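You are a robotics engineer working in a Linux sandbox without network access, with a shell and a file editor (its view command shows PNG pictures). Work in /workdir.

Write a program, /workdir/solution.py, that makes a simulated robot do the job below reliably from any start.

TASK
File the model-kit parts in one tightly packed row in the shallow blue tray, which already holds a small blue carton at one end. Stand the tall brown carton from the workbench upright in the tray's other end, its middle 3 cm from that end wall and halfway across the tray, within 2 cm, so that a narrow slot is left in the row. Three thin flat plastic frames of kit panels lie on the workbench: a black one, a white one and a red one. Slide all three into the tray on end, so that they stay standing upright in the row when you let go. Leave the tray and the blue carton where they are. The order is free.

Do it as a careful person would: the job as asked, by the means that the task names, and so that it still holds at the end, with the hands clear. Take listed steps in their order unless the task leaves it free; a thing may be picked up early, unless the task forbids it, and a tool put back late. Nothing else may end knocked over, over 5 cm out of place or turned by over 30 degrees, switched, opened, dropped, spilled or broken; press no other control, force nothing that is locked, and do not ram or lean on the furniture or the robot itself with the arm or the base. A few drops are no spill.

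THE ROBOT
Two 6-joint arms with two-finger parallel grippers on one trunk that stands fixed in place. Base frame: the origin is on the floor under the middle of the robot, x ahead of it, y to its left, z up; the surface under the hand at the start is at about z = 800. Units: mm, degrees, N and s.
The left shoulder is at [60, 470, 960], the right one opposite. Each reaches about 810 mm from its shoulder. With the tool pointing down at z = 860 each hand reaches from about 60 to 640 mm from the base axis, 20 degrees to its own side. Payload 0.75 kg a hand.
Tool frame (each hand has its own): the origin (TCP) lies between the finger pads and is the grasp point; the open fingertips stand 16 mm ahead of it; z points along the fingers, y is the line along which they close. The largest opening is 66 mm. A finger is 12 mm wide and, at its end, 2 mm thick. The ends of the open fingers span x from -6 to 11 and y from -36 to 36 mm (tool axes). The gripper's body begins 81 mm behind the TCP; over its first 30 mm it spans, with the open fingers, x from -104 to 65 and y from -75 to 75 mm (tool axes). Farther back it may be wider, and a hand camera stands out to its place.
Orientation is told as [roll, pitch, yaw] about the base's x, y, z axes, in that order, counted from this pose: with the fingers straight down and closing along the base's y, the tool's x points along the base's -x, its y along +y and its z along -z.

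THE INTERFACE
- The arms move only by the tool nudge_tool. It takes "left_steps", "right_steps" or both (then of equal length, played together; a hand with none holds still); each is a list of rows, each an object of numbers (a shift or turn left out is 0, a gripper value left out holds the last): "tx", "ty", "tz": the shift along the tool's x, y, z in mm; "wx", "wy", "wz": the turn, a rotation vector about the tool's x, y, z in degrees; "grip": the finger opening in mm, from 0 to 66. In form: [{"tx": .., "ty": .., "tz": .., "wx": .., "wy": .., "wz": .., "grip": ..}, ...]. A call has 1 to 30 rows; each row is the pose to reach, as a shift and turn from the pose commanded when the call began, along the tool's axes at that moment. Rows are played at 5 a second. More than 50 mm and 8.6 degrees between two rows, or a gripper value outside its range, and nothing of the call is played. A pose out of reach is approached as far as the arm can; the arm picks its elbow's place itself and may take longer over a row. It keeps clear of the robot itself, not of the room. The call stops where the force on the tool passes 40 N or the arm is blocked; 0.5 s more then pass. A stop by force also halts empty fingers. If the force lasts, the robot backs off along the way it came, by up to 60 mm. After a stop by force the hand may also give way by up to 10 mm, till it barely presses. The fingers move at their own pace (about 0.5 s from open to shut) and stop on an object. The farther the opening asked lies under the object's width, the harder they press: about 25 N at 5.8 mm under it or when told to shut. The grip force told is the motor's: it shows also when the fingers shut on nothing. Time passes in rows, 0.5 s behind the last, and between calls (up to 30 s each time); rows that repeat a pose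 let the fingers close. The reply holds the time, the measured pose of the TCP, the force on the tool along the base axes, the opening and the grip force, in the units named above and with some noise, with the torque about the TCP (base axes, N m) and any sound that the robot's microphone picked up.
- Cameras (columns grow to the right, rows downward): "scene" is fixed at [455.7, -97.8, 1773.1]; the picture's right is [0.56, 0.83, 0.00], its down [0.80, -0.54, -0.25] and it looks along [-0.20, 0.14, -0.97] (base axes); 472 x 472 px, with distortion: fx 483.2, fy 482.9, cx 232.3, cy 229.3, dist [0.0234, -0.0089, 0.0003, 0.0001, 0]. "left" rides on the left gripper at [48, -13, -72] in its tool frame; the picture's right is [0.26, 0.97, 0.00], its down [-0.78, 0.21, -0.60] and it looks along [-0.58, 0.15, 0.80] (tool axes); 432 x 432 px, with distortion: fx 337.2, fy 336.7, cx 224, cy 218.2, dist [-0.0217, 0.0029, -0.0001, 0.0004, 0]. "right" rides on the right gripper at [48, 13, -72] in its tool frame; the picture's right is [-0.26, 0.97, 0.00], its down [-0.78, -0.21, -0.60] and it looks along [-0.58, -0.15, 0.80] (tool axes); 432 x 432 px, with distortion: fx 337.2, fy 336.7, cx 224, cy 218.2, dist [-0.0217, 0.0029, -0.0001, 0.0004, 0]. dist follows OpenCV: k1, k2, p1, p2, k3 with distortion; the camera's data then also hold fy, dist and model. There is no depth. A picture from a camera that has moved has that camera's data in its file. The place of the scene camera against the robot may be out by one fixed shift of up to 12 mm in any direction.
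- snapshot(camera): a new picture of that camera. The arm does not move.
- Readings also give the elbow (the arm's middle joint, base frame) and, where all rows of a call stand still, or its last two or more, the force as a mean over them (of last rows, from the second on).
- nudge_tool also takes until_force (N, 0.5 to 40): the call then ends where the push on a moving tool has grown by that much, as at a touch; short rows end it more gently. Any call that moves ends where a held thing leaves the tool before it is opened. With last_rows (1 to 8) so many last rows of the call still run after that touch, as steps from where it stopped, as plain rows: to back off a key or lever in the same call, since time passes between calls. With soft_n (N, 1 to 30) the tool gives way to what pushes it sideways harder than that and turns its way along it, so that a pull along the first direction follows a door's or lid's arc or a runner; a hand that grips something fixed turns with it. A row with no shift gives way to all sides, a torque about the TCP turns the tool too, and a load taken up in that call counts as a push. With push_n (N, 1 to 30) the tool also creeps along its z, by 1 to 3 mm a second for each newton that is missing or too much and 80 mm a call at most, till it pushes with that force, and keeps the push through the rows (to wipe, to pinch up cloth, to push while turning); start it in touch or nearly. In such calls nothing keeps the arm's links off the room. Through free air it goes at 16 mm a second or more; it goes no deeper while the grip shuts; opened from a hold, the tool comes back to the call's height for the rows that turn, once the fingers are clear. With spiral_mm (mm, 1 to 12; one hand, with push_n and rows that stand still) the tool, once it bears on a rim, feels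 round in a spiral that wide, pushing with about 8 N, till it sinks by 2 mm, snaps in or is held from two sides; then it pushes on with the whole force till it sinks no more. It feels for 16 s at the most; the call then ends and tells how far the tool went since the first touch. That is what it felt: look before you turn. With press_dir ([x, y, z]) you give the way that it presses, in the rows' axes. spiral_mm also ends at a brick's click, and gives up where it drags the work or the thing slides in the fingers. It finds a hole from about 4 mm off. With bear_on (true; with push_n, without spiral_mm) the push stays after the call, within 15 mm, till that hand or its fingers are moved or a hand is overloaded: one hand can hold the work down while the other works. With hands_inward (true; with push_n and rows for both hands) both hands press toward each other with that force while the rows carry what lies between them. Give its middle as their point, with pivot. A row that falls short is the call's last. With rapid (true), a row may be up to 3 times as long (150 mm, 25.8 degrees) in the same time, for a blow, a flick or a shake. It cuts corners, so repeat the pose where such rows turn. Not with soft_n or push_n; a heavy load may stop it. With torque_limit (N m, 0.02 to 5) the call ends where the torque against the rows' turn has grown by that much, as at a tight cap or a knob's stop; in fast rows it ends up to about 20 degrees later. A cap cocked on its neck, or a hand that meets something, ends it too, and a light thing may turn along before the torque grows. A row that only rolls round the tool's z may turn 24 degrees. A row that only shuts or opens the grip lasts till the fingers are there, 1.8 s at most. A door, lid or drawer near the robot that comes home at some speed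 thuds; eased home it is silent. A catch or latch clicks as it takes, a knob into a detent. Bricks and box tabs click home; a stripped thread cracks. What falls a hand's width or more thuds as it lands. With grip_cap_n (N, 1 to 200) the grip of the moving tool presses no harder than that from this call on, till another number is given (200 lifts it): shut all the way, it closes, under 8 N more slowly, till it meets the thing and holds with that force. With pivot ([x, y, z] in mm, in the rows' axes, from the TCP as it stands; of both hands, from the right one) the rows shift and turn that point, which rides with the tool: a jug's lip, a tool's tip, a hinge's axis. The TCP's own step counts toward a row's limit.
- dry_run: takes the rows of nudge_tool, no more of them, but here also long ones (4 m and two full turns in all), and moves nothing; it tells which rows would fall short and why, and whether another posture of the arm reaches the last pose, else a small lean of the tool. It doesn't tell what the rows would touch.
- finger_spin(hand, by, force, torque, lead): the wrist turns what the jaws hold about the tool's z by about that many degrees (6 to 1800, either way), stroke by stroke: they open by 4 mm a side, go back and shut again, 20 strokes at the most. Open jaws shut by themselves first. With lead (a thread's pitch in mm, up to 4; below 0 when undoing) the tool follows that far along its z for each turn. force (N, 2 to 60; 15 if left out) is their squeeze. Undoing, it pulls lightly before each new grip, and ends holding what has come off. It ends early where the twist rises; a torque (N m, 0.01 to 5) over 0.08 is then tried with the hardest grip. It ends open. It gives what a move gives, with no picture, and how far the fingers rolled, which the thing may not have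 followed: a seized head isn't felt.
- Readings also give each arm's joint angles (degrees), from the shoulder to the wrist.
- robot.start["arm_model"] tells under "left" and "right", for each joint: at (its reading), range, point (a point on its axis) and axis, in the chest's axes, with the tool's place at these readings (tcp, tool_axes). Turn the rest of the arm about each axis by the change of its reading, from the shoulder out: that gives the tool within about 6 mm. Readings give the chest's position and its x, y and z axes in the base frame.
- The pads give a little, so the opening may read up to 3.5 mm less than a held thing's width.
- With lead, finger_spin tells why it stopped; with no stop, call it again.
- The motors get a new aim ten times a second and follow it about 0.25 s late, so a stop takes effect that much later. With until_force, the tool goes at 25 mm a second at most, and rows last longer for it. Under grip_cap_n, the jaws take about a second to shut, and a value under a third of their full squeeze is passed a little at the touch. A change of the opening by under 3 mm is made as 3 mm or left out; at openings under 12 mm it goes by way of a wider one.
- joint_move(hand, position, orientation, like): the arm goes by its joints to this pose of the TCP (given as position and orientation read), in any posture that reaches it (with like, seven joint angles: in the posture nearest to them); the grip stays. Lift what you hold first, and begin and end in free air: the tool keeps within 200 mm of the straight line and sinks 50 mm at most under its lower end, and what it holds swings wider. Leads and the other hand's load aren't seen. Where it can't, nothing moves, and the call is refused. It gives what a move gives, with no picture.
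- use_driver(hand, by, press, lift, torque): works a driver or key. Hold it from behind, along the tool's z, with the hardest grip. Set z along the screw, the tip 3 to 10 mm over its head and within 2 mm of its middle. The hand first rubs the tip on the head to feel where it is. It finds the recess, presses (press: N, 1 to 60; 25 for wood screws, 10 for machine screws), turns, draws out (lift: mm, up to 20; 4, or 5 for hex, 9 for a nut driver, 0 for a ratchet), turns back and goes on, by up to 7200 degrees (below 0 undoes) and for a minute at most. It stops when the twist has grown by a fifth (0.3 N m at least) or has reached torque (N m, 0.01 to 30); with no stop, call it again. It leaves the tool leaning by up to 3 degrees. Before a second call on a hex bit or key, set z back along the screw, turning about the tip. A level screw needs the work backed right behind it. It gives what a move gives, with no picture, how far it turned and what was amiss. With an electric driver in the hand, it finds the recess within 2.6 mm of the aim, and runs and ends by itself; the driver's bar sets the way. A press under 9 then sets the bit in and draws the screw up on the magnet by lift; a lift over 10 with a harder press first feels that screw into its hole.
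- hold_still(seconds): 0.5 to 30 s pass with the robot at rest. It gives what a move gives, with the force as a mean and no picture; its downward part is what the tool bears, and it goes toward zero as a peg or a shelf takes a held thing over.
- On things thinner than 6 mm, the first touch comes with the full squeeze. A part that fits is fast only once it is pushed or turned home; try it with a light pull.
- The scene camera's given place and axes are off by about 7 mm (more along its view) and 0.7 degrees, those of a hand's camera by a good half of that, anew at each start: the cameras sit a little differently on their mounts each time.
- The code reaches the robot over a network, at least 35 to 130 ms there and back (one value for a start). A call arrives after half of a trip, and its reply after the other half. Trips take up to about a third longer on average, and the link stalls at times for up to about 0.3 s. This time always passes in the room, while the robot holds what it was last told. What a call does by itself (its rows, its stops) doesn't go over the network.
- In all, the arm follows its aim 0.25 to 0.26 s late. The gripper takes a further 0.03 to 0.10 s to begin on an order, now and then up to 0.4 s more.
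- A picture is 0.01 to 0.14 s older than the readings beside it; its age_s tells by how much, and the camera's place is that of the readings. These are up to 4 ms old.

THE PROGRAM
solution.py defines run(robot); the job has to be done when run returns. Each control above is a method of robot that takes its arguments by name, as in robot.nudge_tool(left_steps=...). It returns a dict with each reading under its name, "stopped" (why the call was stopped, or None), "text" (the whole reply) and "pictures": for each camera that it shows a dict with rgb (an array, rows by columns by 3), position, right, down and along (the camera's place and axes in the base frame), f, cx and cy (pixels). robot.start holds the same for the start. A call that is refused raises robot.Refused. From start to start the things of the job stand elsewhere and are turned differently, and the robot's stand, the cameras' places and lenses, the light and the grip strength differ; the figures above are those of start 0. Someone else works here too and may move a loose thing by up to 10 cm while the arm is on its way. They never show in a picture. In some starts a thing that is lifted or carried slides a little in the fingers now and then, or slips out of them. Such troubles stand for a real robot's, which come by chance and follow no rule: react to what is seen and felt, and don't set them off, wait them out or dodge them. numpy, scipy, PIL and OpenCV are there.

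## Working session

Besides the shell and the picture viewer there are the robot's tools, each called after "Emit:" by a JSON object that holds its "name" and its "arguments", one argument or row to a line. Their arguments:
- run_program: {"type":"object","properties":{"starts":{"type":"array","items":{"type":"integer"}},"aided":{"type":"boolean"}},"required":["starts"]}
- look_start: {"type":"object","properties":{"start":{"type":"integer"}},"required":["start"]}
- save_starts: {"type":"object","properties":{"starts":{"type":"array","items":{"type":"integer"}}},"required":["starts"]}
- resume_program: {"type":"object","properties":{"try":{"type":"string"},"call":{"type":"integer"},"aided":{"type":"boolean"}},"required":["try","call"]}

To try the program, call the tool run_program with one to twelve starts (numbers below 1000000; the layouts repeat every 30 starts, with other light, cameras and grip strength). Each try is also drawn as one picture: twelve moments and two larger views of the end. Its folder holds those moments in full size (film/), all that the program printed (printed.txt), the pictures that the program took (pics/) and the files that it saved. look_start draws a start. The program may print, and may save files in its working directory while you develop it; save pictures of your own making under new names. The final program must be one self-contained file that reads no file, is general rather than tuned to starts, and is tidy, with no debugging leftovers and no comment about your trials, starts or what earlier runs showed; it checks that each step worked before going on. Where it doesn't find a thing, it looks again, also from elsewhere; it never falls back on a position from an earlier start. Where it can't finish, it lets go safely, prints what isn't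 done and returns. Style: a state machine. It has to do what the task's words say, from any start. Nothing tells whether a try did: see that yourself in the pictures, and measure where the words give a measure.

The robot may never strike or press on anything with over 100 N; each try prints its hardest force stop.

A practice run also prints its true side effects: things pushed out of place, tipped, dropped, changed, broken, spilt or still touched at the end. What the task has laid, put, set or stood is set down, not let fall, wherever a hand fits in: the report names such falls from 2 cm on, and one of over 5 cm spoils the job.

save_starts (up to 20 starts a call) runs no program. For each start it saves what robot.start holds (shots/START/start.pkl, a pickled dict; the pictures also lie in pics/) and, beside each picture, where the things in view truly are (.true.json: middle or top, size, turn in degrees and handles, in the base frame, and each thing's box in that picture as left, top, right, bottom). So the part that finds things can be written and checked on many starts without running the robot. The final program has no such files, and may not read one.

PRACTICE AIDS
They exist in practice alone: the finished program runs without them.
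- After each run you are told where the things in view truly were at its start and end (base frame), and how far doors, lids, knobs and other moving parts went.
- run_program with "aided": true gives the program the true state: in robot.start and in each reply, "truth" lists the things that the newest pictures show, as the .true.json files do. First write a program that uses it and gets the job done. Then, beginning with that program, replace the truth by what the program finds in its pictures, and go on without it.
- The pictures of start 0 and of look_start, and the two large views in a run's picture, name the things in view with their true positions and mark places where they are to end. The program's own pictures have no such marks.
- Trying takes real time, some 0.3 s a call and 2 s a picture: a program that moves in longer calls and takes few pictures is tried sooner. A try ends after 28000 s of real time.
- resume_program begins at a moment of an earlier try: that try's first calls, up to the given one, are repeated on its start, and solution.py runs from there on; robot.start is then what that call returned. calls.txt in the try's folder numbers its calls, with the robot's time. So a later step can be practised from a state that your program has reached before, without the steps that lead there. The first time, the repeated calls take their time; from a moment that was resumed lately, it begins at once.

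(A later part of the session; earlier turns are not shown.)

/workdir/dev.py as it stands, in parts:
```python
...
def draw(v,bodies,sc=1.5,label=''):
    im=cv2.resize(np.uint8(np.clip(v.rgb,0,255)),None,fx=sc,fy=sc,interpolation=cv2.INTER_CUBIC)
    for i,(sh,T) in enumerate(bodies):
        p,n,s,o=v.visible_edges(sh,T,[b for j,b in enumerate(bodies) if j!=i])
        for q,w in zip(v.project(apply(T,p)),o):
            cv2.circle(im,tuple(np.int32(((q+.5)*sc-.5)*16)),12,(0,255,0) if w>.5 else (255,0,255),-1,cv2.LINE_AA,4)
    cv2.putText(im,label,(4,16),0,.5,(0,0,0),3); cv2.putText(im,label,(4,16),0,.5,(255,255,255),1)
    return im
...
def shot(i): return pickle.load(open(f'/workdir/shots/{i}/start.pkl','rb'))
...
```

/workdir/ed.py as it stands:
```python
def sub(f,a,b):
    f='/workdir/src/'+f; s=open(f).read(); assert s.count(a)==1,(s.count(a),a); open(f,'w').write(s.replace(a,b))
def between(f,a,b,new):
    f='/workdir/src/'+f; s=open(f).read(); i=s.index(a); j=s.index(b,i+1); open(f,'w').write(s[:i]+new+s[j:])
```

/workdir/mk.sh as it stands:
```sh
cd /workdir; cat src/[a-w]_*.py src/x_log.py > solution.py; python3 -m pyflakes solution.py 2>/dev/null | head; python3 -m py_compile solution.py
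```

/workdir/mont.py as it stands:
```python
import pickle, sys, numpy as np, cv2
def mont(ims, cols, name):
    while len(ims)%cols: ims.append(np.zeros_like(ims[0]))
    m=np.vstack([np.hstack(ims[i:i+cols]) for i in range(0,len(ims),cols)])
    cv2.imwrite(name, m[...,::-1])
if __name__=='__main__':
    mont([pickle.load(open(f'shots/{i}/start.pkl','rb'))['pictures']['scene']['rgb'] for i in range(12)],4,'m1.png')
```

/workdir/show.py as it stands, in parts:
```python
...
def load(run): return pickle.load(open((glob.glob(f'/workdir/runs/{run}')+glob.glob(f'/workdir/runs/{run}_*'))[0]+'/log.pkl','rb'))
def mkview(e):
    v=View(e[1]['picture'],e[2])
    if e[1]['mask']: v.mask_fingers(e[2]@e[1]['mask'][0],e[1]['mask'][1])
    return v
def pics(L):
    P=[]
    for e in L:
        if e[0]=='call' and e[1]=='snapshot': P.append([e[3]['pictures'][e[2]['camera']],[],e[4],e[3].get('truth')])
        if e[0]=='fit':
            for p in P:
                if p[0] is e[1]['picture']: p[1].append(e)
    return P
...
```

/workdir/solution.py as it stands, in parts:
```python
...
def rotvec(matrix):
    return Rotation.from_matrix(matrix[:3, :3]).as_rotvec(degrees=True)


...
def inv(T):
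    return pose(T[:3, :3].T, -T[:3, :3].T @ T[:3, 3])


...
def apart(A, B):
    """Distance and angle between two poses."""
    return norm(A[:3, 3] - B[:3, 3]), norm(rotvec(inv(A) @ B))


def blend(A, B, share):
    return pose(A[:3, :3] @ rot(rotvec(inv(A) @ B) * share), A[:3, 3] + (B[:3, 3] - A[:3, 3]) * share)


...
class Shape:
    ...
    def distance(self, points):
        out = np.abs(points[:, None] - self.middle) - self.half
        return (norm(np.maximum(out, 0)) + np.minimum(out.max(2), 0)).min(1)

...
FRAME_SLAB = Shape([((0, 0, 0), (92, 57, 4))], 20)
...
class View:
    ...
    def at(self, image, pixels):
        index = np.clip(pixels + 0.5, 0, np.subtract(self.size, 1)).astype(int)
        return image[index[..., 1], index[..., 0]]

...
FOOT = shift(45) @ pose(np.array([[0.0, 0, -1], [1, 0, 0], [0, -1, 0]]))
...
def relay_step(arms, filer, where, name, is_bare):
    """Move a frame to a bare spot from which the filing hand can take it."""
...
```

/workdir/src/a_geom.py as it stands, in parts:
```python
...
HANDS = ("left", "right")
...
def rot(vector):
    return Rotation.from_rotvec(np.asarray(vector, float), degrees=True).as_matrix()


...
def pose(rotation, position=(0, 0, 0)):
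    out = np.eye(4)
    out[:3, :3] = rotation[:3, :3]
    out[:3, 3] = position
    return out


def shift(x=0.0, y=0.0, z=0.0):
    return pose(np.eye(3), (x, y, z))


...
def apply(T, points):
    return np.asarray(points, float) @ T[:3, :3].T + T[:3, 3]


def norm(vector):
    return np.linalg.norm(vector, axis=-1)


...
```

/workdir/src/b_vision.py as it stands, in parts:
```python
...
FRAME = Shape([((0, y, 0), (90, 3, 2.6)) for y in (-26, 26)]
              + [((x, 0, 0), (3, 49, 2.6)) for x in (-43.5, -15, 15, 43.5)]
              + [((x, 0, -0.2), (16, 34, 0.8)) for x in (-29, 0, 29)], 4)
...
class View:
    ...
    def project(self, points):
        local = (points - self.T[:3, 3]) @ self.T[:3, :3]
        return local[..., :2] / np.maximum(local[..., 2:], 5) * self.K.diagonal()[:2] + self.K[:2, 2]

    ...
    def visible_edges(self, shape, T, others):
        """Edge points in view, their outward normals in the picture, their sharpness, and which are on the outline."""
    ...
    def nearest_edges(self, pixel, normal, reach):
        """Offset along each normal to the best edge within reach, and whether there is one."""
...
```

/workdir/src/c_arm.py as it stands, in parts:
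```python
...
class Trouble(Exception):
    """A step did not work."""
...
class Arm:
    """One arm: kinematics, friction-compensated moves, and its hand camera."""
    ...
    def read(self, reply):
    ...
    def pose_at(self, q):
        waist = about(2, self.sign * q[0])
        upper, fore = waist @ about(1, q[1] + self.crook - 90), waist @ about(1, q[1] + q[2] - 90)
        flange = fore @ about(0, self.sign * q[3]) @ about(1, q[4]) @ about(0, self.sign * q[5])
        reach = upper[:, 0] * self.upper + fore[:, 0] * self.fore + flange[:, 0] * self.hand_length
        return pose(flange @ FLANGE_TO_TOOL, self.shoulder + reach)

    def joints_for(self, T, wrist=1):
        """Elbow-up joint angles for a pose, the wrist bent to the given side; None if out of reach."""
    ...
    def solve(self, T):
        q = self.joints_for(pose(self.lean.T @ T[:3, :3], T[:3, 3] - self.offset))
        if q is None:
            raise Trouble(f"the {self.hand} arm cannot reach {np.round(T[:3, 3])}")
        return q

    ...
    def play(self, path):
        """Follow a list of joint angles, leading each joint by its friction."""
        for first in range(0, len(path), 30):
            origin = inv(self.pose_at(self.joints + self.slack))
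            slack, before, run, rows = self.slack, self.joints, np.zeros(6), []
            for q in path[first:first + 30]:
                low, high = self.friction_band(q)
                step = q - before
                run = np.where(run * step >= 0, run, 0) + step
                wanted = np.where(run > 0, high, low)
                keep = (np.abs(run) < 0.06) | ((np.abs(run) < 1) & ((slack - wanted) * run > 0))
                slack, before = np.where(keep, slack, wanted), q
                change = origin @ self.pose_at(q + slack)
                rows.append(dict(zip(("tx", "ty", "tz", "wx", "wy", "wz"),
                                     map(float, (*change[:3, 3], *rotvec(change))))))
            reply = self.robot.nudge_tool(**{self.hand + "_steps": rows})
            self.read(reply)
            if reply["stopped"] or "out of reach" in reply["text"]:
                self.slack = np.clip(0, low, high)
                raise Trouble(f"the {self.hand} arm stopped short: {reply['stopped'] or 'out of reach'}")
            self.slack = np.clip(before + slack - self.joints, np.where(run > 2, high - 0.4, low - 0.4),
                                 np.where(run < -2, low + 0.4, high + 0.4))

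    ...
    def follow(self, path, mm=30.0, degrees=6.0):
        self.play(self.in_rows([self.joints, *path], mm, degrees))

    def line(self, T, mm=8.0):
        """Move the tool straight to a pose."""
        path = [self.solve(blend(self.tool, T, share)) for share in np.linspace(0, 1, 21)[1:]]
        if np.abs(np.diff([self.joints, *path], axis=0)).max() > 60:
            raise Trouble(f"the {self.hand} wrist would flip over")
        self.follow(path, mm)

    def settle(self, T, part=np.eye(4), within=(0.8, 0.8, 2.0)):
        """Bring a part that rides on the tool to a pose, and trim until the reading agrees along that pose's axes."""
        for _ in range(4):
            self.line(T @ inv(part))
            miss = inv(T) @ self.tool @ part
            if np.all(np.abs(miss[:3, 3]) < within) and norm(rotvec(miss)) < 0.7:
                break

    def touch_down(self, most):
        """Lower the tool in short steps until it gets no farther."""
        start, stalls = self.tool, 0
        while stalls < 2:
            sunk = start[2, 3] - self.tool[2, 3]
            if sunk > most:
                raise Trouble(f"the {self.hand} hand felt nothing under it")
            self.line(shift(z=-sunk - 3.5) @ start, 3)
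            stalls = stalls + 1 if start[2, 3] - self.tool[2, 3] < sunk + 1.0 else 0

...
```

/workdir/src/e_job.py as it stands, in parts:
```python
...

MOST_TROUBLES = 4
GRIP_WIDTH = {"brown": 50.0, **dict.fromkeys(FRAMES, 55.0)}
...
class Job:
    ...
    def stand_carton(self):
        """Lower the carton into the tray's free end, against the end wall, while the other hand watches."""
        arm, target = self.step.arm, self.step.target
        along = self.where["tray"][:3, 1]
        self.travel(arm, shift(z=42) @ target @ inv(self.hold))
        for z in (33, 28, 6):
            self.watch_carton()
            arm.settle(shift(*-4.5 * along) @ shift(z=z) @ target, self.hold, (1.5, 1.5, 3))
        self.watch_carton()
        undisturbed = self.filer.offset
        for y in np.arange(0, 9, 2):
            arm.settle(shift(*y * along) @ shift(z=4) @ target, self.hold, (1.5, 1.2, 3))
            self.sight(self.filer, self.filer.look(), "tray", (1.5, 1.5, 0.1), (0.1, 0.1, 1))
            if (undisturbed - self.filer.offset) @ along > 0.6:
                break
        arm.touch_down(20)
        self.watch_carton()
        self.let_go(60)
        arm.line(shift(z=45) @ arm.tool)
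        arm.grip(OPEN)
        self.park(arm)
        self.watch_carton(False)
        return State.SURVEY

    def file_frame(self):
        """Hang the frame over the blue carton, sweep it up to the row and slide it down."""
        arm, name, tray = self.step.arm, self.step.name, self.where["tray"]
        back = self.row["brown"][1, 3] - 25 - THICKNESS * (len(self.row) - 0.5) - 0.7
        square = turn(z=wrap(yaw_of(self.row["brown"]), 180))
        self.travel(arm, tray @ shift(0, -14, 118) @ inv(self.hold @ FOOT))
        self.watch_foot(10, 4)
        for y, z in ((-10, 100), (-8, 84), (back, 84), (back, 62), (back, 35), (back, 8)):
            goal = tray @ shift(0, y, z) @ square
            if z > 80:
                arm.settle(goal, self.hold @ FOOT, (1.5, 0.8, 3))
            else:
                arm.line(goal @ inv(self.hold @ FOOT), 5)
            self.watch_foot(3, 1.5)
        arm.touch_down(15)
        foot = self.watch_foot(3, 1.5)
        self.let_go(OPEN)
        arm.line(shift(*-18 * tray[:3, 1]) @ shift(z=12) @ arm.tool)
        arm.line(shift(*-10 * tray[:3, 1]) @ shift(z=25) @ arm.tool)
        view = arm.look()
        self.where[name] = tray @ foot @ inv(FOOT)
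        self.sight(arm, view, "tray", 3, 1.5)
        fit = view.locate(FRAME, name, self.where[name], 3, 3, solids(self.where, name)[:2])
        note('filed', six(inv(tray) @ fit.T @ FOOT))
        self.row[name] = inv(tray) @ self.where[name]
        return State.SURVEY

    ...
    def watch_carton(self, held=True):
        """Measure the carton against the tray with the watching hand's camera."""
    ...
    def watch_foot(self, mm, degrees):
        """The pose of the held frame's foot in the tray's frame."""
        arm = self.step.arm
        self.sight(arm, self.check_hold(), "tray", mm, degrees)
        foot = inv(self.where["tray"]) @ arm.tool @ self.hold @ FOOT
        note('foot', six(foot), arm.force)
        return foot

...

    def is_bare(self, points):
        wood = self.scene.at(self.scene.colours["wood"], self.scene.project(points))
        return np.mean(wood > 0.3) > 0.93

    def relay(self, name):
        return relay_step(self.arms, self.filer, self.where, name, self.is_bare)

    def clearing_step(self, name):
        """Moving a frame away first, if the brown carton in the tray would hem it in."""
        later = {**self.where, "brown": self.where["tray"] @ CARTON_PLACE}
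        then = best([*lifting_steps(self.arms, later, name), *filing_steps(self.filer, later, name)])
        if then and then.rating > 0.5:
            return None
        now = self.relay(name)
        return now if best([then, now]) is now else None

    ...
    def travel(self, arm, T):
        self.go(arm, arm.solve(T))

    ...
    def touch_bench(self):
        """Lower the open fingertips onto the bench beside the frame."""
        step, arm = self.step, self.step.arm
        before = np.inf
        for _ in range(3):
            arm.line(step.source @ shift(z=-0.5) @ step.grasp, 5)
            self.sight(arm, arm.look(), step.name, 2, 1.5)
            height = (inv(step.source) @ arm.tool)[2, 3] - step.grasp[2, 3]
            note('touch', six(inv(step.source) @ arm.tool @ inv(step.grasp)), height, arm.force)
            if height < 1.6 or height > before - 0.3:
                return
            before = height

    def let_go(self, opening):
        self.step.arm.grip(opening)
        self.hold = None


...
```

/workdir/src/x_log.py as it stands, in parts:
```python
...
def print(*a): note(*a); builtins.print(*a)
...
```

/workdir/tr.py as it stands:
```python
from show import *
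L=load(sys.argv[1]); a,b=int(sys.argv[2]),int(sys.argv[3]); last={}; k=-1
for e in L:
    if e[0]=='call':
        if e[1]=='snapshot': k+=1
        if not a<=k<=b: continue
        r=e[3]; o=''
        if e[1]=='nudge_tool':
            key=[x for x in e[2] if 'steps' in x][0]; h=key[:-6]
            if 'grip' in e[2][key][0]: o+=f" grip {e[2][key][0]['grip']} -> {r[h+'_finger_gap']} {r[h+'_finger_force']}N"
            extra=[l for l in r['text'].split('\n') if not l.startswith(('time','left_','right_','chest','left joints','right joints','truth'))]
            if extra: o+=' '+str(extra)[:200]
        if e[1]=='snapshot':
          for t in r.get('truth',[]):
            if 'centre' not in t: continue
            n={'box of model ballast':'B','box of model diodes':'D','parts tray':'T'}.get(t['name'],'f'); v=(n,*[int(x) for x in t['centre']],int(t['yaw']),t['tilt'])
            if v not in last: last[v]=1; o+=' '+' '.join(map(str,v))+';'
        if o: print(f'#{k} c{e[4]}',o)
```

View /workdir/m1.png

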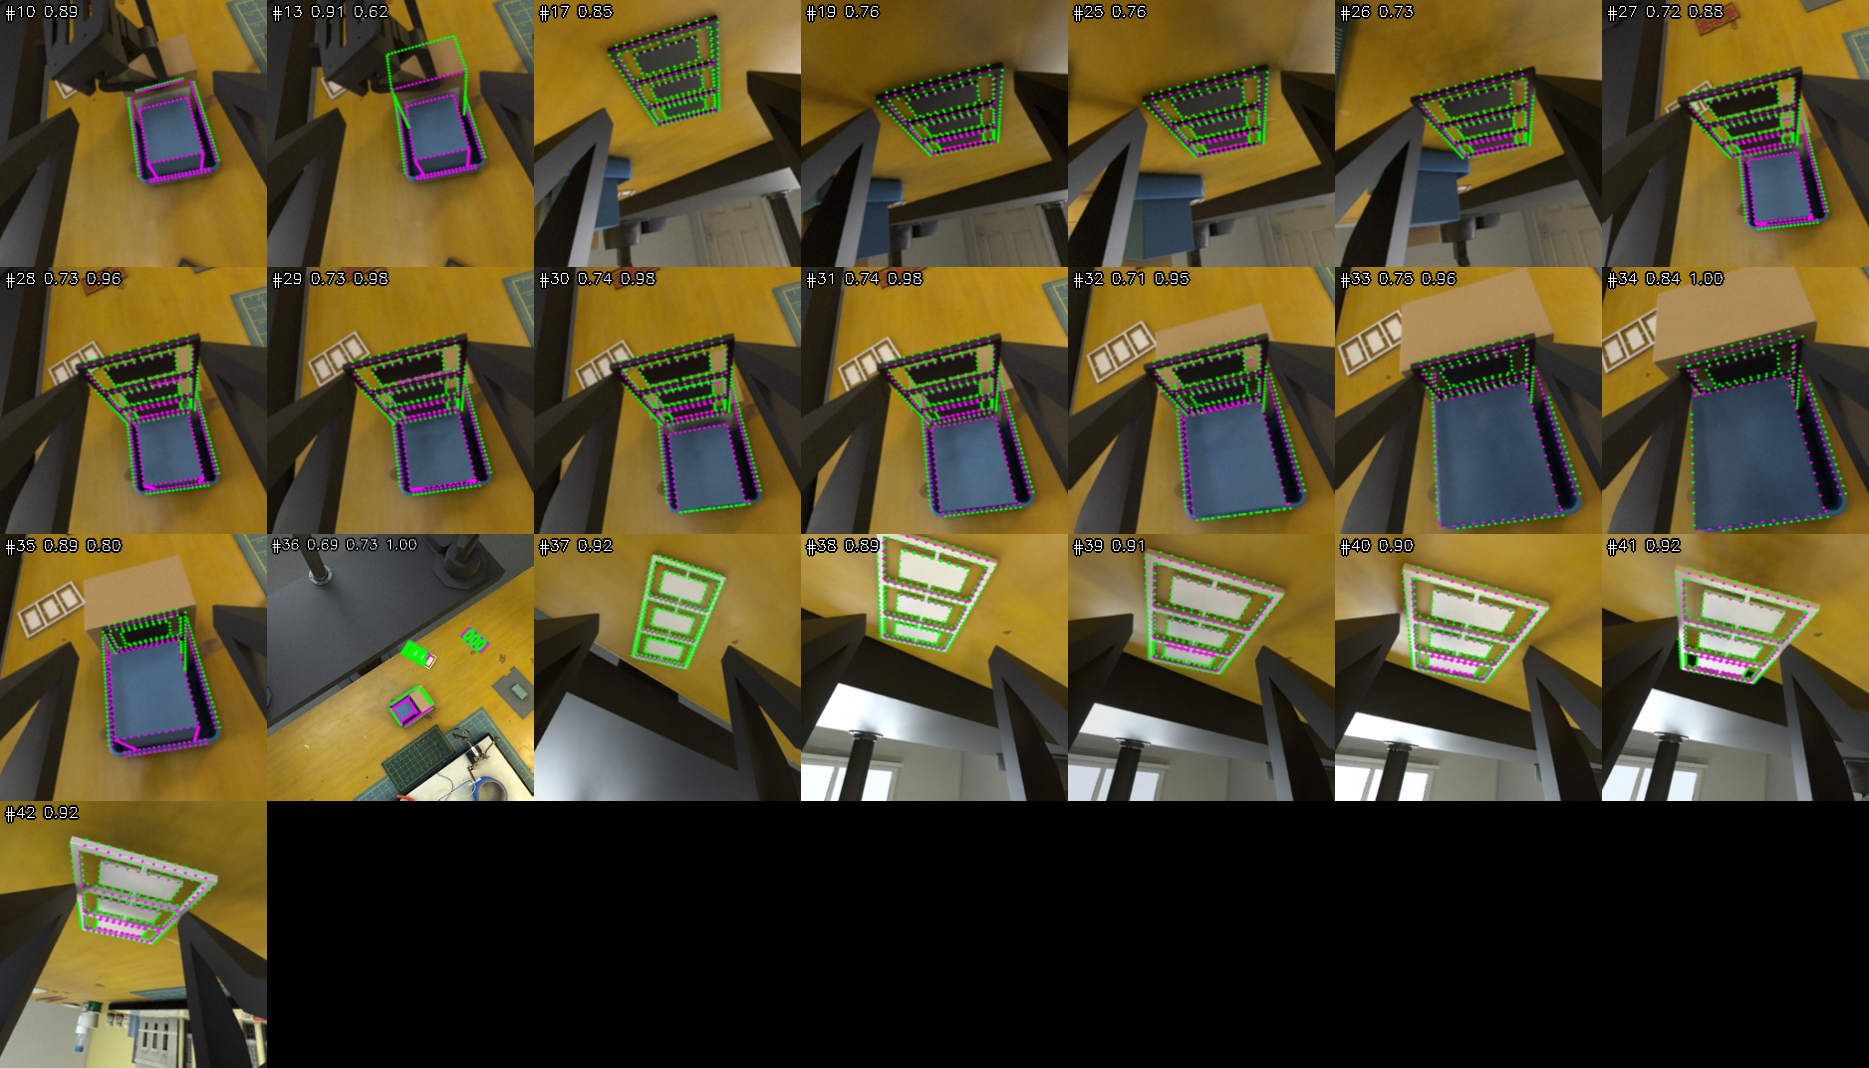

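```bash
cd /workdir && cat > t6.py <<'E'
from show import *
import collections
L=load('007'); P=pics(L)
for e in [e for e in L if e[0]=='call'][-6:]: print(e[4],e[3]['left_joint angles'],e[3]['left_position'],e[3]['left_force'])
for ks in ((38,39,40,41),(17,18,19,26,27,28)):
  res=collections.defaultdict(list)
  for k in ks:
    f=P[k][1][0]; v=mkview(f); T=f[9]
    p,n,s,o=v.visible_edges(FRAME,T,()); px=v.project(apply(T,p)); off,fo=v.nearest_edges(px,n,3)
    for pp,nn,oo,ff,x in zip(p,n,off,fo,px):
        e=FRAME.edges[norm(FRAME.edges[:,0]-pp).argmin()]
        if ff<.9: continue
        ax=0 if e[1][1] else 1
        j=[(v.project(apply(T,pp+u))-x)@nn for u in np.eye(3)[[ax,2]]]
        if ax==1 and pp[0]>0: continue
        res['xy'[ax],round(pp[ax],1),round(pp[2],1)].append((oo/j[0],j[1]/j[0],abs(j[0])))
  print(' '.join(f'{k[0]}{k[1]}/{k[2]}: {np.median(r,0)[0]:.2f} ({np.median(r,0)[1]:.1f});' for k,r in sorted(res.items()) if len(r)>8))
f=P[40][1][0]; im=draw(mkview(f),[(FRAME,f[9])],5)[200:1200,500:1850]
cv2.imwrite('m1.png',im[...,::-1])
E
python3 t6.py; tail -5 runs/007_start0/calls.txt | cut -c1-400
```

```text
170 [70.2, 51.1, 0.0, 62.0, -10.9, 34.8, 14.6] [301.8, -137.6, 817.0] [-3.7, 9.8, 5.8]
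171 [70.2, 51.2, 0.0, 62.1, -10.9, 34.1, 14.6] [301.8, -139.1, 816.8] [2.6, -7.3, 8.7]
172 [70.2, 51.2, 0.0, 62.2, -10.9, 34.0, 14.6] [301.8, -139.2, 816.8] [5.6, -13.9, 9.3]
173 [70.2, 51.2, 0.0, 62.1, -11.0, 34.0, 14.7] [302.3, -139.1, 816.8] [4.1, -7.7, 0.7]
174 [70.2, 51.2, 0.0, 62.1, -11.0, 34.0, 14.7] [302.3, -139.1, 816.8] [3.0, -6.5, 1.1]
175 [70.2, 51.2, 0.0, 62.1, -11.0, 34.0, 14.7] [302.3, -139.1, 816.8] [3.1, -7.2, 1.0]
x-45.0/-1.3: -0.07 (1.0); x-45.0/1.3: -0.54 (-2.0); x-42.0/-1.3: 1.43 (-2.1); x-42.0/1.3: -0.06 (-1.9); x-37.0/0.2: -0.05 (-1.8); x-21.0/-0.6: 0.56 (-1.8); x-21.0/0.2: 0.04 (-1.6); x-16.5/-1.3: -0.06 (1.4); x-16.5/1.3: -0.10 (-1.6); x-13.5/-1.3: -0.18 (-1.7); x-13.5/1.3: -0.17 (-1.6); x-8.0/0.2: 0.16 (-1.5); x8.0/-0.6: -0.87 (-1.4); x8.0/0.2: 0.22 (-1.3); x13.5/-1.3: 0.24 (1.9); x13.5/1.3: -0.11 (-1.2); x16.5/-1.3: 0.01 (-1.2); x16.5/1.3: -0.14 (-1.2); x21.0/0.2: 0.24 (-1.1); x37.0/-0.6: -0.55 (-0.9); x37.0/0.2: 0.18 (-0.9); x42.0/-1.3: -1.72 (2.4); x42.0/1.3: 0.02 (-0.8); x45.0/-1.3: 0.08 (-0.8); x45.0/1.3: -0.07 (-0.9); y-27.5/1.3: -0.01 (-0.6); y-24.5/-1.3: -0.92 (-0.3); y-24.5/1.3: -0.01 (-0.4); y-17.0/0.2: 0.11 (-0.3); y17.0/0.2: -0.10 (0.1); y24.5/-1.3: 0.76 (0.2); y24.5/1.3: 0.14 (0.2); y27.5/1.3: 0.01 (0.3);
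x-45.0/-1.3: -0.02 (1.2); x-45.0/1.3: 0.24 (1.3); x-42.0/1.3: -0.23 (1.4); x-37.0/-0.6: -0.75 (1.4); x-37.0/0.2: -0.16 (1.4); x-21.0/0.2: -0.61 (1.7); x-16.5/-1.3: 0.14 (1.7); x-16.5/1.3: 0.12 (1.8); x-13.5/1.3: 0.00 (1.9); x-8.0/-0.6: -0.46 (1.9); x-8.0/0.2: -0.45 (1.9); x8.0/0.2: -0.81 (2.2); x13.5/-1.3: 0.07 (2.2); x13.5/1.3: 0.16 (2.4); x16.5/1.3: 0.26 (2.4); x21.0/-0.6: -0.61 (1.9); x21.0/0.2: 0.07 (2.4); x37.0/0.2: 0.87 (2.7); x42.0/-1.3: 0.15 (2.7); x42.0/1.3: 1.44 (2.9); x45.0/1.3: -1.57 (2.9); y-27.5/1.3: -0.05 (-0.7); y-24.5/-1.3: -0.29 (-0.6); y-24.5/1.3: 0.84 (-0.6); y-17.0/0.2: 0.19 (-0.5); y17.0/0.2: -0.09 (0.1); y24.5/-1.3: 0.46 (0.2); y24.5/1.3: -0.16 (0.2); y27.5/1.3: 0.06 (0.3);
171 258.0 s nudge_tool
172 258.9 s nudge_tool
173 260.9 s nudge_tool
174 261.9 s nudge_tool
175 262.9 s nudge_tool
```

View /workdir/m1.png

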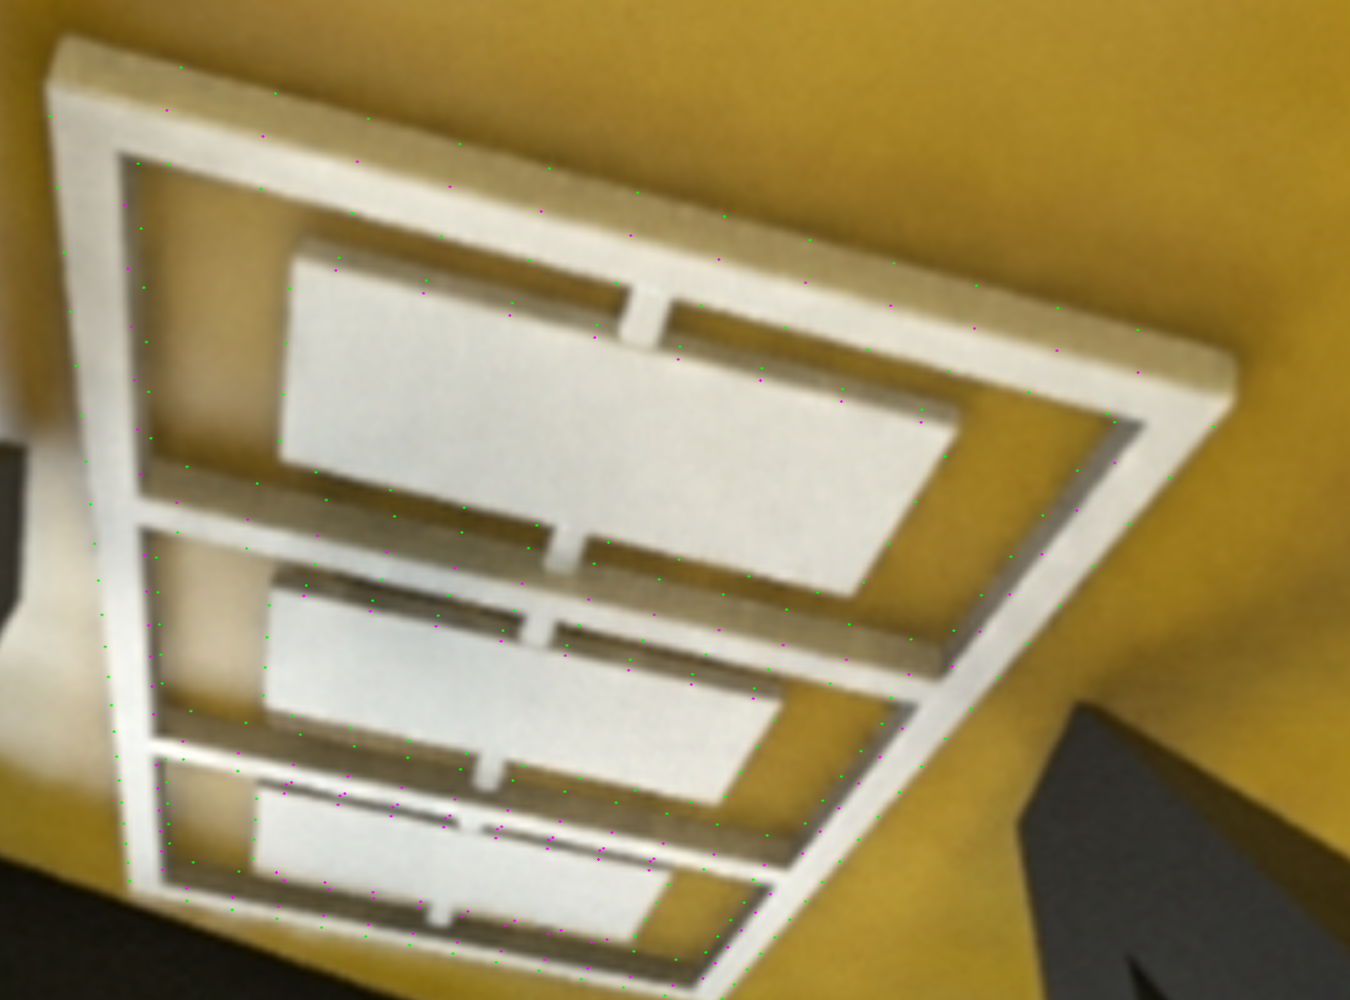

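```bash
cd /workdir && cat > t7.py <<'E'
from show import *
import dev
L=load('007'); C=[e for e in L if e[0]=='call']
class Rb:
    start=C[0][3]
    def nudge_tool(s,**k): print(np.array([list(r.values()) for r in k['left_steps']])); return C[-1][3]
a=Arm(Rb(),'left'); a.read(C[-1][3]); print(a.joints); a.line(shift(z=40)@a.tool)
for h in HANDS:
  a=Arm(Rb(),h); cmd=a.reading
  for e in C:
    if e[1]=='nudge_tool' and h+'_steps' in e[2]:
        r=e[2][h+'_steps'][-1]; cmd=cmd@pose(rot([r.get(k,0) for k in ('wx','wy','wz')]),[r.get(k,0) for k in ('tx','ty','tz')]); a.read(e[3])
        q=a.joints_for(cmd)
        if e[4]>158 or 118<e[4]<146 or e[4]<20: print(h,e[4],len(e[2][h+'_steps']),cmd[:3,3]-a.reading[:3,3],None if q is None else (q-a.joints).round(2).tolist(),a.force)
print(C[-1][3]['text'])
E
python3 t7.py
```

```text
[ 70.2  51.1  62.2 -11.   34.   14.6]
[[-32.6  -0.1 -32.1   0.5  -3.6  -0.5]
 [-35.2   0.1 -36.7   0.5  -3.6  -0.5]
 [-38.6   0.4 -42.5   0.5  -3.6  -0.5]
 [-42.3   0.8 -48.9   0.5  -3.6  -0.5]
 [-45.7   1.  -54.8   0.5  -3.6  -0.5]
 [-48.4   1.3 -59.4   0.5  -3.6  -0.5]
 [-50.5   1.4 -63.1   0.5  -3.6  -0.5]]
left 1 14 [-5.2 -2.   4.2] [0.71, -1.5, 0.58, -0.99, 0.01, 0.53] [12.2  3.9  5.9]
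left 10 17 [-3.  -0.9 -6. ] [0.46, 0.51, 0.53, -0.15, -0.24, 0.42] [ 1.6 -0.3  7.5]
left 13 5 [-1.   0.3 -5. ] [0.13, 0.49, 0.37, -0.37, -0.32, 0.06] [ 2.7 -1.7  6.5]
left 16 3 [-1.8  0.7 -6.2] [0.16, 0.45, 0.73, -0.65, -0.7, 0.54] [ 2.8 -1.7  6.5]
left 17 1 [-1.7  2.3 -6.2] [-0.12, 0.46, 0.6, -0.16, -0.36, 0.11] [ 1.4 -2.3  6.2]
left 160 2 [-5.4 -3.3 -1.3] [0.79, -0.12, 0.56, 0.46, -0.73, -0.05] [-9.7  9.5  4.6]
left 161 5 [-2.8 -4.8 14.7] [0.68, -2.26, 0.29, 0.26, 0.2, 0.39] [-1.8  3.1 -9.2]
left 164 27 [-9.7 -5.2  3.7] [1.0, -0.39, 0.24, -0.27, -0.48, 1.16] [-8.6 25.4  1.3]
left 167 3 [-7.8 -7.9 26.8] [0.85, -2.66, 0.77, -0.09, -0.89, 0.81] [  9.5 -27.   -5. ]
left 168 2 [-9.6 -1.4 -2.3] [0.81, -0.23, 0.88, 0.02, -0.55, 0.55] [ 2.4 -2.5  4.8]
left 169 2 [-8.2 -3.3  3. ] [0.78, -0.47, 0.44, -0.15, -0.37, 0.91] [-8.5 23.2  2.3]
left 170 2 [-9.2 -0.5 -3.4] [0.75, -0.28, 1.21, -0.08, -0.84, 0.84] [-3.7  9.8  5.8]
left 171 2 [-9.1  1.7 -6.7] [0.7, -0.11, 1.34, -0.11, -0.52, 0.91] [ 2.6 -7.3  8.7]
left 172 2 [ -9.2   4.9 -10.7] [0.64, 0.09, 1.39, -0.06, 0.23, 0.9] [  5.6 -13.9   9.3]
left 173 2 [ -9.7   4.8 -10.7] [0.67, 0.07, 1.42, -0.02, 0.21, 0.98] [ 4.1 -7.7  0.7]
left 174 2 [ -9.7   4.8 -10.7] [0.67, 0.07, 1.42, -0.02, 0.21, 0.98] [ 3.  -6.5  1.1]
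left 175 2 [ -9.7   4.8 -10.7] [0.67, 0.07, 1.42, -0.02, 0.21, 0.98] [ 3.1 -7.2  1. ]
right 2 25 [-3.5  1.3  8.8] [1.01, -1.42, -0.32, -1.45, 0.23, 0.95] [12.  -2.8  8.5]
right 4 26 [-0.7  1.6 -9. ] [0.31, 0.95, 0.18, 0.24, -0.46, 0.25] [-0.1 -1.6  5. ]
right 7 1 [-1.5  1.1 -9.2] [0.38, 0.78, 0.15, -0.48, -0.58, 0.41] [ 2.2 -0.6  6.4]
right 119 1 [192.5 -83.1 -36.2] [-6.8, 26.97, -57.22, -68.06, 26.25, -198.44] [-0.6  2.3  4.3]
right 120 1 [195.3 -87.9 -35.3] [-7.21, 26.58, -56.55, -67.57, 25.74, -200.01] [-13.1  -8.7   0.8]
right 123 6 [179.2 -67.8 -24.7] [-3.45, 21.73, -51.53, -78.78, 19.29, -186.52] [0.4 1.5 4. ]
right 126 9 [162.9 -51.2 -12.9] [-1.84, 19.8, -51.14, -81.4, 19.65, -180.64] [-1.8 -4.2  4.8]
right 129 8 [145.3 -36.5   0.8] [1.01, 15.34, -47.41, -90.33, 15.14, -168.93] [0.7 1.9 5.2]
right 132 2 [143.7 -35.4   1.7] [1.32, 14.97, -47.04, -91.07, 14.75, -168.12] [-2.1  0.7  4.8]
right 133 2 [142.3 -33.5   1.9] [1.65, 14.78, -47.22, -92.91, 14.37, -165.88] [1.5 0.4 5.1]
right 134 2 [137.8 -39.3   0.5] [1.36, 14.0, -45.69, -92.8, 15.04, -167.23] [-10.5  -8.9   5.9]
right 135 2 [133.9 -29.9   1. ] [2.08, 14.25, -46.11, -92.24, 14.29, -166.32] [3.4 4.3 6.3]
right 136 2 [135.4 -23.3   0.4] [2.31, 15.23, -47.65, -91.86, 14.1, -165.98] [4.3 1.6 9.5]
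right 139 2 [140.1 -22.8   8.2] [2.1, 14.66, -48.03, -91.63, 13.87, -165.75] [1.3 0.3 4.8]
right 140 4 [144.8 -35.3  24.2] [1.92, 13.85, -49.36, -92.43, 17.06, -168.0] [11.1 10.9 -8.1]
right 141 5 [153.9 -43.   16.1] [1.14, 16.83, -52.0, -88.31, 19.3, -174.63] [11.8 11.8 -7.7]
right 144 28 [  2.3 444.7 349.2] None [11.5 -3.   4.1]
time: 262.9
left_position: [302.3, -139.1, 816.8]
left_orientation: [2.5, -33.6, -63.6]
left_force: [3.1, -7.2, 1.0]
left_mean force: [3.26, -7.37, 0.97]
left_torque: [0.2, 0.19, 0.04]
left_finger_gap: 66.0
left_finger_force: 0.0
left_joint angles: [70.2, 51.2, 0.0, 62.1, -11.0, 34.0, 14.7]
left_elbow: [151.9, 215.1, 1102.0]
right_position: [328.2, -570.3, 1110.9]
right_orientation: [0.7, -9.0, -20.6]
right_force: [10.9, -3.4, 3.5]
right_mean force: [10.55, -2.62, 3.1]
right_torque: [-0.05, -0.44, -0.02]
right_finger_gap: 66.0
right_finger_force: 0.1
right_joint angles: [-21.0, -19.0, 0.0, 100.3, 0.8, 89.7, -0.5]
right_elbow: [22.0, -454.7, 1263.3]
left joints allow a turn about the tool's z of: [190.0, -160.0]
chest position: [-0.1, -0.0, 959.9]
chest axes: [[1.0, 0.0, 0.0], [0.0, 1.0, 0.0], [0.0, 0.0, 1.0]]
```

```bash
cd /workdir && python3 - <<'E'
from ed import *
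A='c_arm.py'
sub(A,'''        for first in range(0, len(path), 30):
            origin = inv(self.pose_at(self.joints + self.slack))
            slack, before, run, rows = self.slack, self.joints, np.zeros(6), []
            for q in path[first:first + 30]:''','''        for first in range(0, len(path), 20):
            slack, before, run = self.slack, self.joints, np.zeros(6)
            aims = [self.pose_at(before + slack)]
            for q in path[first:first + 20]:''')
between(A,'                change = origin @','            reply = self.robot.nudge','''                last, aim = aims[-1], self.pose_at(q + slack)
                parts = int(np.divide(apart(last, aim), (48, 8.4)).max()) + 1
                aims += [blend(last, aim, (part + 1) / parts) for part in range(parts)]
            rows = [dict(zip(("tx", "ty", "tz", "wx", "wy", "wz"), map(float, (*change[:3, 3], *rotvec(change)))))
                    for change in inv(aims[0]) @ aims[1:]]
''')
E
cat > src/exp4.py <<'E'
def tr(robot):
    t=robot.snapshot(camera='right')['truth']
    print([(x['name'][-4:],x['centre'][1:],x['yaw'],x['tilt']) for x in t if 'centre' in x and any(w in x['name'] for w in ('ballast','diodes','parts tray'))])
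def run(robot):
    robot.start['arm_model']=MODEL
    global fit_camera_mount
    fit_camera_mount=lambda *a:(np.eye(4),1); robot.start['pictures']={'left':0}
    L=Arm(robot,'left'); L.slack=np.array([0,-.2,.1,0,0,0])
    L.line(shift(z=-7.5)@L.tool); tr(robot); T=L.tool
    for y in (6,10,14):
        L.line(shift(y=y)@T,2); tr(robot)
    L.line(shift(y=20,z=-3)@T,2); tr(robot)
    L.line(shift(y=-5,z=0)@T,2); tr(robot)
    L.line(shift(y=-12,z=0)@T,2); tr(robot)
E
(cat src/[a-c]_*.py; python3 -c "
from dev import *
print('MODEL=',shot(0)['arm_model'])"; cat src/exp4.py) > solution.py
```

```text
(no output)
```

Emit:
{"name": "resume_program", "arguments": {
  "try": "007_start0",
  "call": 36,
  "aided": true
}}

```text
start 0: the program ran to its end; ended at 66 s after 14 calls; force stops 0; side effects: box ballast is still touched; picture: runs/008_start0/film.png
truly, at the start (base frame, mm): box of model ballast middle [413.0, 262.0, 845.0], turned 0.0 degrees; sprue of kit panels middle [405.0, -192.0, 801.0], turned 55.0 degrees; helping-hands stand middle [650.0, 86.0, 851.0], turned -91.0 degrees; sprue of kit panels middle [274.0, 143.0, 801.0], turned -66.0 degrees; sprue of kit panels middle [328.0, 344.0, 801.0], turned -77.0 degrees; box of model diodes middle [400.0, -30.0, 839.0], turned -90.0 degrees; parts tray middle [400.0, 0.0, 812.0], turned -90.0 degrees; notched model roof middle [570.0, 350.0, 810.0], turned -84.0 degrees; small craft mat middle [554.0, -72.0, 803.0], turned -90.0 degrees; magnifier middle [569.0, 85.0, 856.0], turned to -0.2 degrees (shut -5.0, open 95.0); spare clamp pin middle [629.0, 169.0, 851.0], turned to -0.0 degrees (shut -50.0, open 50.0); spare-clamp wing nut middle [639.0, 169.0, 863.0], turned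 to -0.0 degrees (shut -180.0, open 90.0); clip wing nut middle [647.0, 37.0, 895.0], turned to 0.0 degrees (shut -180.0, open 90.0); stand cross bar middle [650.0, 97.0, 876.0], turned to -0.0 degrees (shut -60.0, open 60.0); model entrance steps middle [530.0, 510.0, 806.0], turned -86.0 degrees; clip arm middle [664.0, 26.0, 921.0], turned to -0.0 degrees (shut -60.0, open 60.0)
truly, at the end (base frame, mm): box of model ballast middle [401.0, 17.0, 855.0], turned 0.0 degrees; sprue of kit panels middle [405.0, -192.0, 801.0], turned 55.0 degrees; helping-hands stand middle [650.0, 86.0, 851.0], turned -91.0 degrees; sprue of kit panels middle [274.0, 143.0, 801.0], turned -66.0 degrees; sprue of kit panels middle [328.0, 344.0, 801.0], turned -77.0 degrees; box of model diodes middle [399.0, -39.0, 839.0], turned -90.0 degrees; parts tray middle [399.0, -7.0, 812.0], turned -90.0 degrees; magnifier middle [569.0, 85.0, 856.0], turned to -0.2 degrees (shut -5.0, open 95.0); small craft mat middle [554.0, -72.0, 803.0], turned -90.0 degrees; stand cross bar middle [650.0, 97.0, 876.0], turned to -0.0 degrees (shut -60.0, open 60.0); clip arm middle [664.0, 26.0, 921.0], turned to -0.0 degrees (shut -60.0, open 60.0); blue strip lead middle [654.0, -38.0, 846.0]; bar wing nut middle [663.0, 104.0, 879.0], turned to -0.0 degrees (shut -180.0, open 90.0); spare clamp pin middle [629.0, 169.0, 851.0], turned to -0.0 degrees (shut -50.0, open 50.0); wired light strip middle [676.0, 18.0, 947.0], turned -97.0 degrees; spare-clamp wing nut middle [639.0, 169.0, 863.0], turned to -0.0 degrees (shut -180.0, open 90.0)
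truly, parts that move: magnifier turns from -5 (shut) to 95 (open) degrees: -0.2 at the start, -0.2 to -0.2 on the way, -0.2 at the end; spare clamp pin turns from -50 (shut) to 50 (open) degrees: -0 at the start, -0 to -0 on the way, -0 at the end; spare-clamp wing nut turns from -180 (shut) to 90 (open) degrees: -0 at the start, -0 to -0 on the way, -0 at the end; clip wing nut turns from -180 (shut) to 90 (open) degrees: 0 at the start, 0 to 0 on the way, 0 at the end; stand cross bar turns from -60 (shut) to 60 (open) degrees: -0 at the start, -0 to -0 on the way, -0 at the end; clip arm turns from -60 (shut) to 60 (open) degrees: -0 at the start, -0 to -0 on the way, -0 at the end; crocodile clip turns from 0 (shut) to 26 (open) degrees: -0.1 at the start, -0.1 to -0.1 on the way, -0.1 at the end; pliers handle turns from 0 (shut) to 50 (open) degrees: 34 at the start, 34 to 34 on the way, 34 at the end
[('last', [29.0, 853.0], 0.0, 0), ('odes', [-30.0, 839.0], -90.0, 0), ('tray', [0.0, 812.0], -90.0, 0)]
[('last', [33.0, 858.0], 0.0, 1), ('odes', [-30.0, 839.0], -90.0, 0), ('tray', [0.0, 812.0], -90.0, 0)]
[('last', [37.0, 858.0], 0.0, 2), ('odes', [-30.0, 839.0], -90.0, 0), ('tray', [0.0, 812.0], -90.0, 0)]
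[('last', [42.0, 858.0], 0.0, 1), ('odes', [-26.0, 839.0], -90.0, 0), ('tray', [4.0, 812.0], -90.0, 0)]
[('last', [47.0, 855.0], 0.0, 1), ('odes', [-22.0, 839.0], -90.0, 0), ('tray', [9.0, 812.0], -90.0, 0)]
[('last', [23.0, 856.0], 0.0, 1), ('odes', [-32.0, 839.0], -90.0, 0), ('tray', [0.0, 812.0], -90.0, 0)]
[('last', [17.0, 855.0], 0.0, 1), ('odes', [-39.0, 839.0], -90.0, 0), ('tray', [-7.0, 812.0], -90.0, 0)]
```

```bash
cd /workdir
python3 - <<'E'
from ed import *
J='e_job.py'; A='c_arm.py'
between(A,'    def line(','    def settle','''    def line(self, *poses, mm=8.0):
        """Move the tool straight through the poses, without stopping."""
        path = [self.solve(blend(a, b, share)) for a, b in zip((self.tool, *poses), poses)
                for share in np.linspace(0, 1, 21)[1:]]
        if np.abs(np.diff([self.joints, *path], axis=0)).max() > 60:
            raise Trouble(f"the {self.hand} wrist would flip over")
        self.follow(path, mm)

''')
sub(A,"self.line(shift(z=-sunk - 3.5) @ start, 3)","self.line(shift(z=-3.5) @ self.tool, mm=3)")
sub(J,"step.grasp, 5)","step.grasp, mm=5)")
sub(J,"inv(self.hold @ FOOT), 5)","inv(self.hold @ FOOT), mm=5)")
between(J,'        along = self.where["tray"][:3, 1]','        self.let_go(60)','''
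        def place(y, z):
            return shift(*self.where["tray"][:3, :3] @ (0, y, z)) @ target
        self.travel(arm, place(0, 42) @ inv(self.hold))
        for z in (33, 28):
            self.watch_carton()
            arm.settle(place(-4.5, z), self.hold, (1.2, 1.5, 3))
        self.watch_carton()
        arm.settle(place(-4.5, 13), self.hold, (1.5, 2, 3))
        self.watch_carton()
        arm.line(place(2, 7) @ inv(self.hold), place(4.5, -4) @ inv(self.hold), mm=2)
        arm.touch_down(12)
        self.watch_carton()
''')
sub(J,"((-10, 100), (-8, 84), (back, 84), (back, 62), (back, 35), (back, 8))","((-10, 84), (back, 84), (back, 62), (back, 35), (back, 12), (back, 4))")
sub(J,'''            self.watch_foot(3, 1.5)
        arm.touch_down(15)
        foot = self.watch_foot(3, 1.5)
''','''            foot = self.watch_foot(2, 0.3)
''')
between(J,'    def is_bare','    def clearing_step','''    def relay(self, name):
        def is_bare(points):
            wood = self.scene.at(self.scene.colours["wood"], self.scene.project(points)) > 0.3
            return np.mean(wood | (FRAME_SLAB.distance(apply(inv(self.where[name]), points)) < 8)) > 0.93
        return relay_step(self.arms, self.filer, self.where, name, is_bare)

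''')
sub(J,"MOST_TROUBLES = 4","MOST_TROUBLES = 6")
E
sh mk.sh
```

```text
(no output)
```

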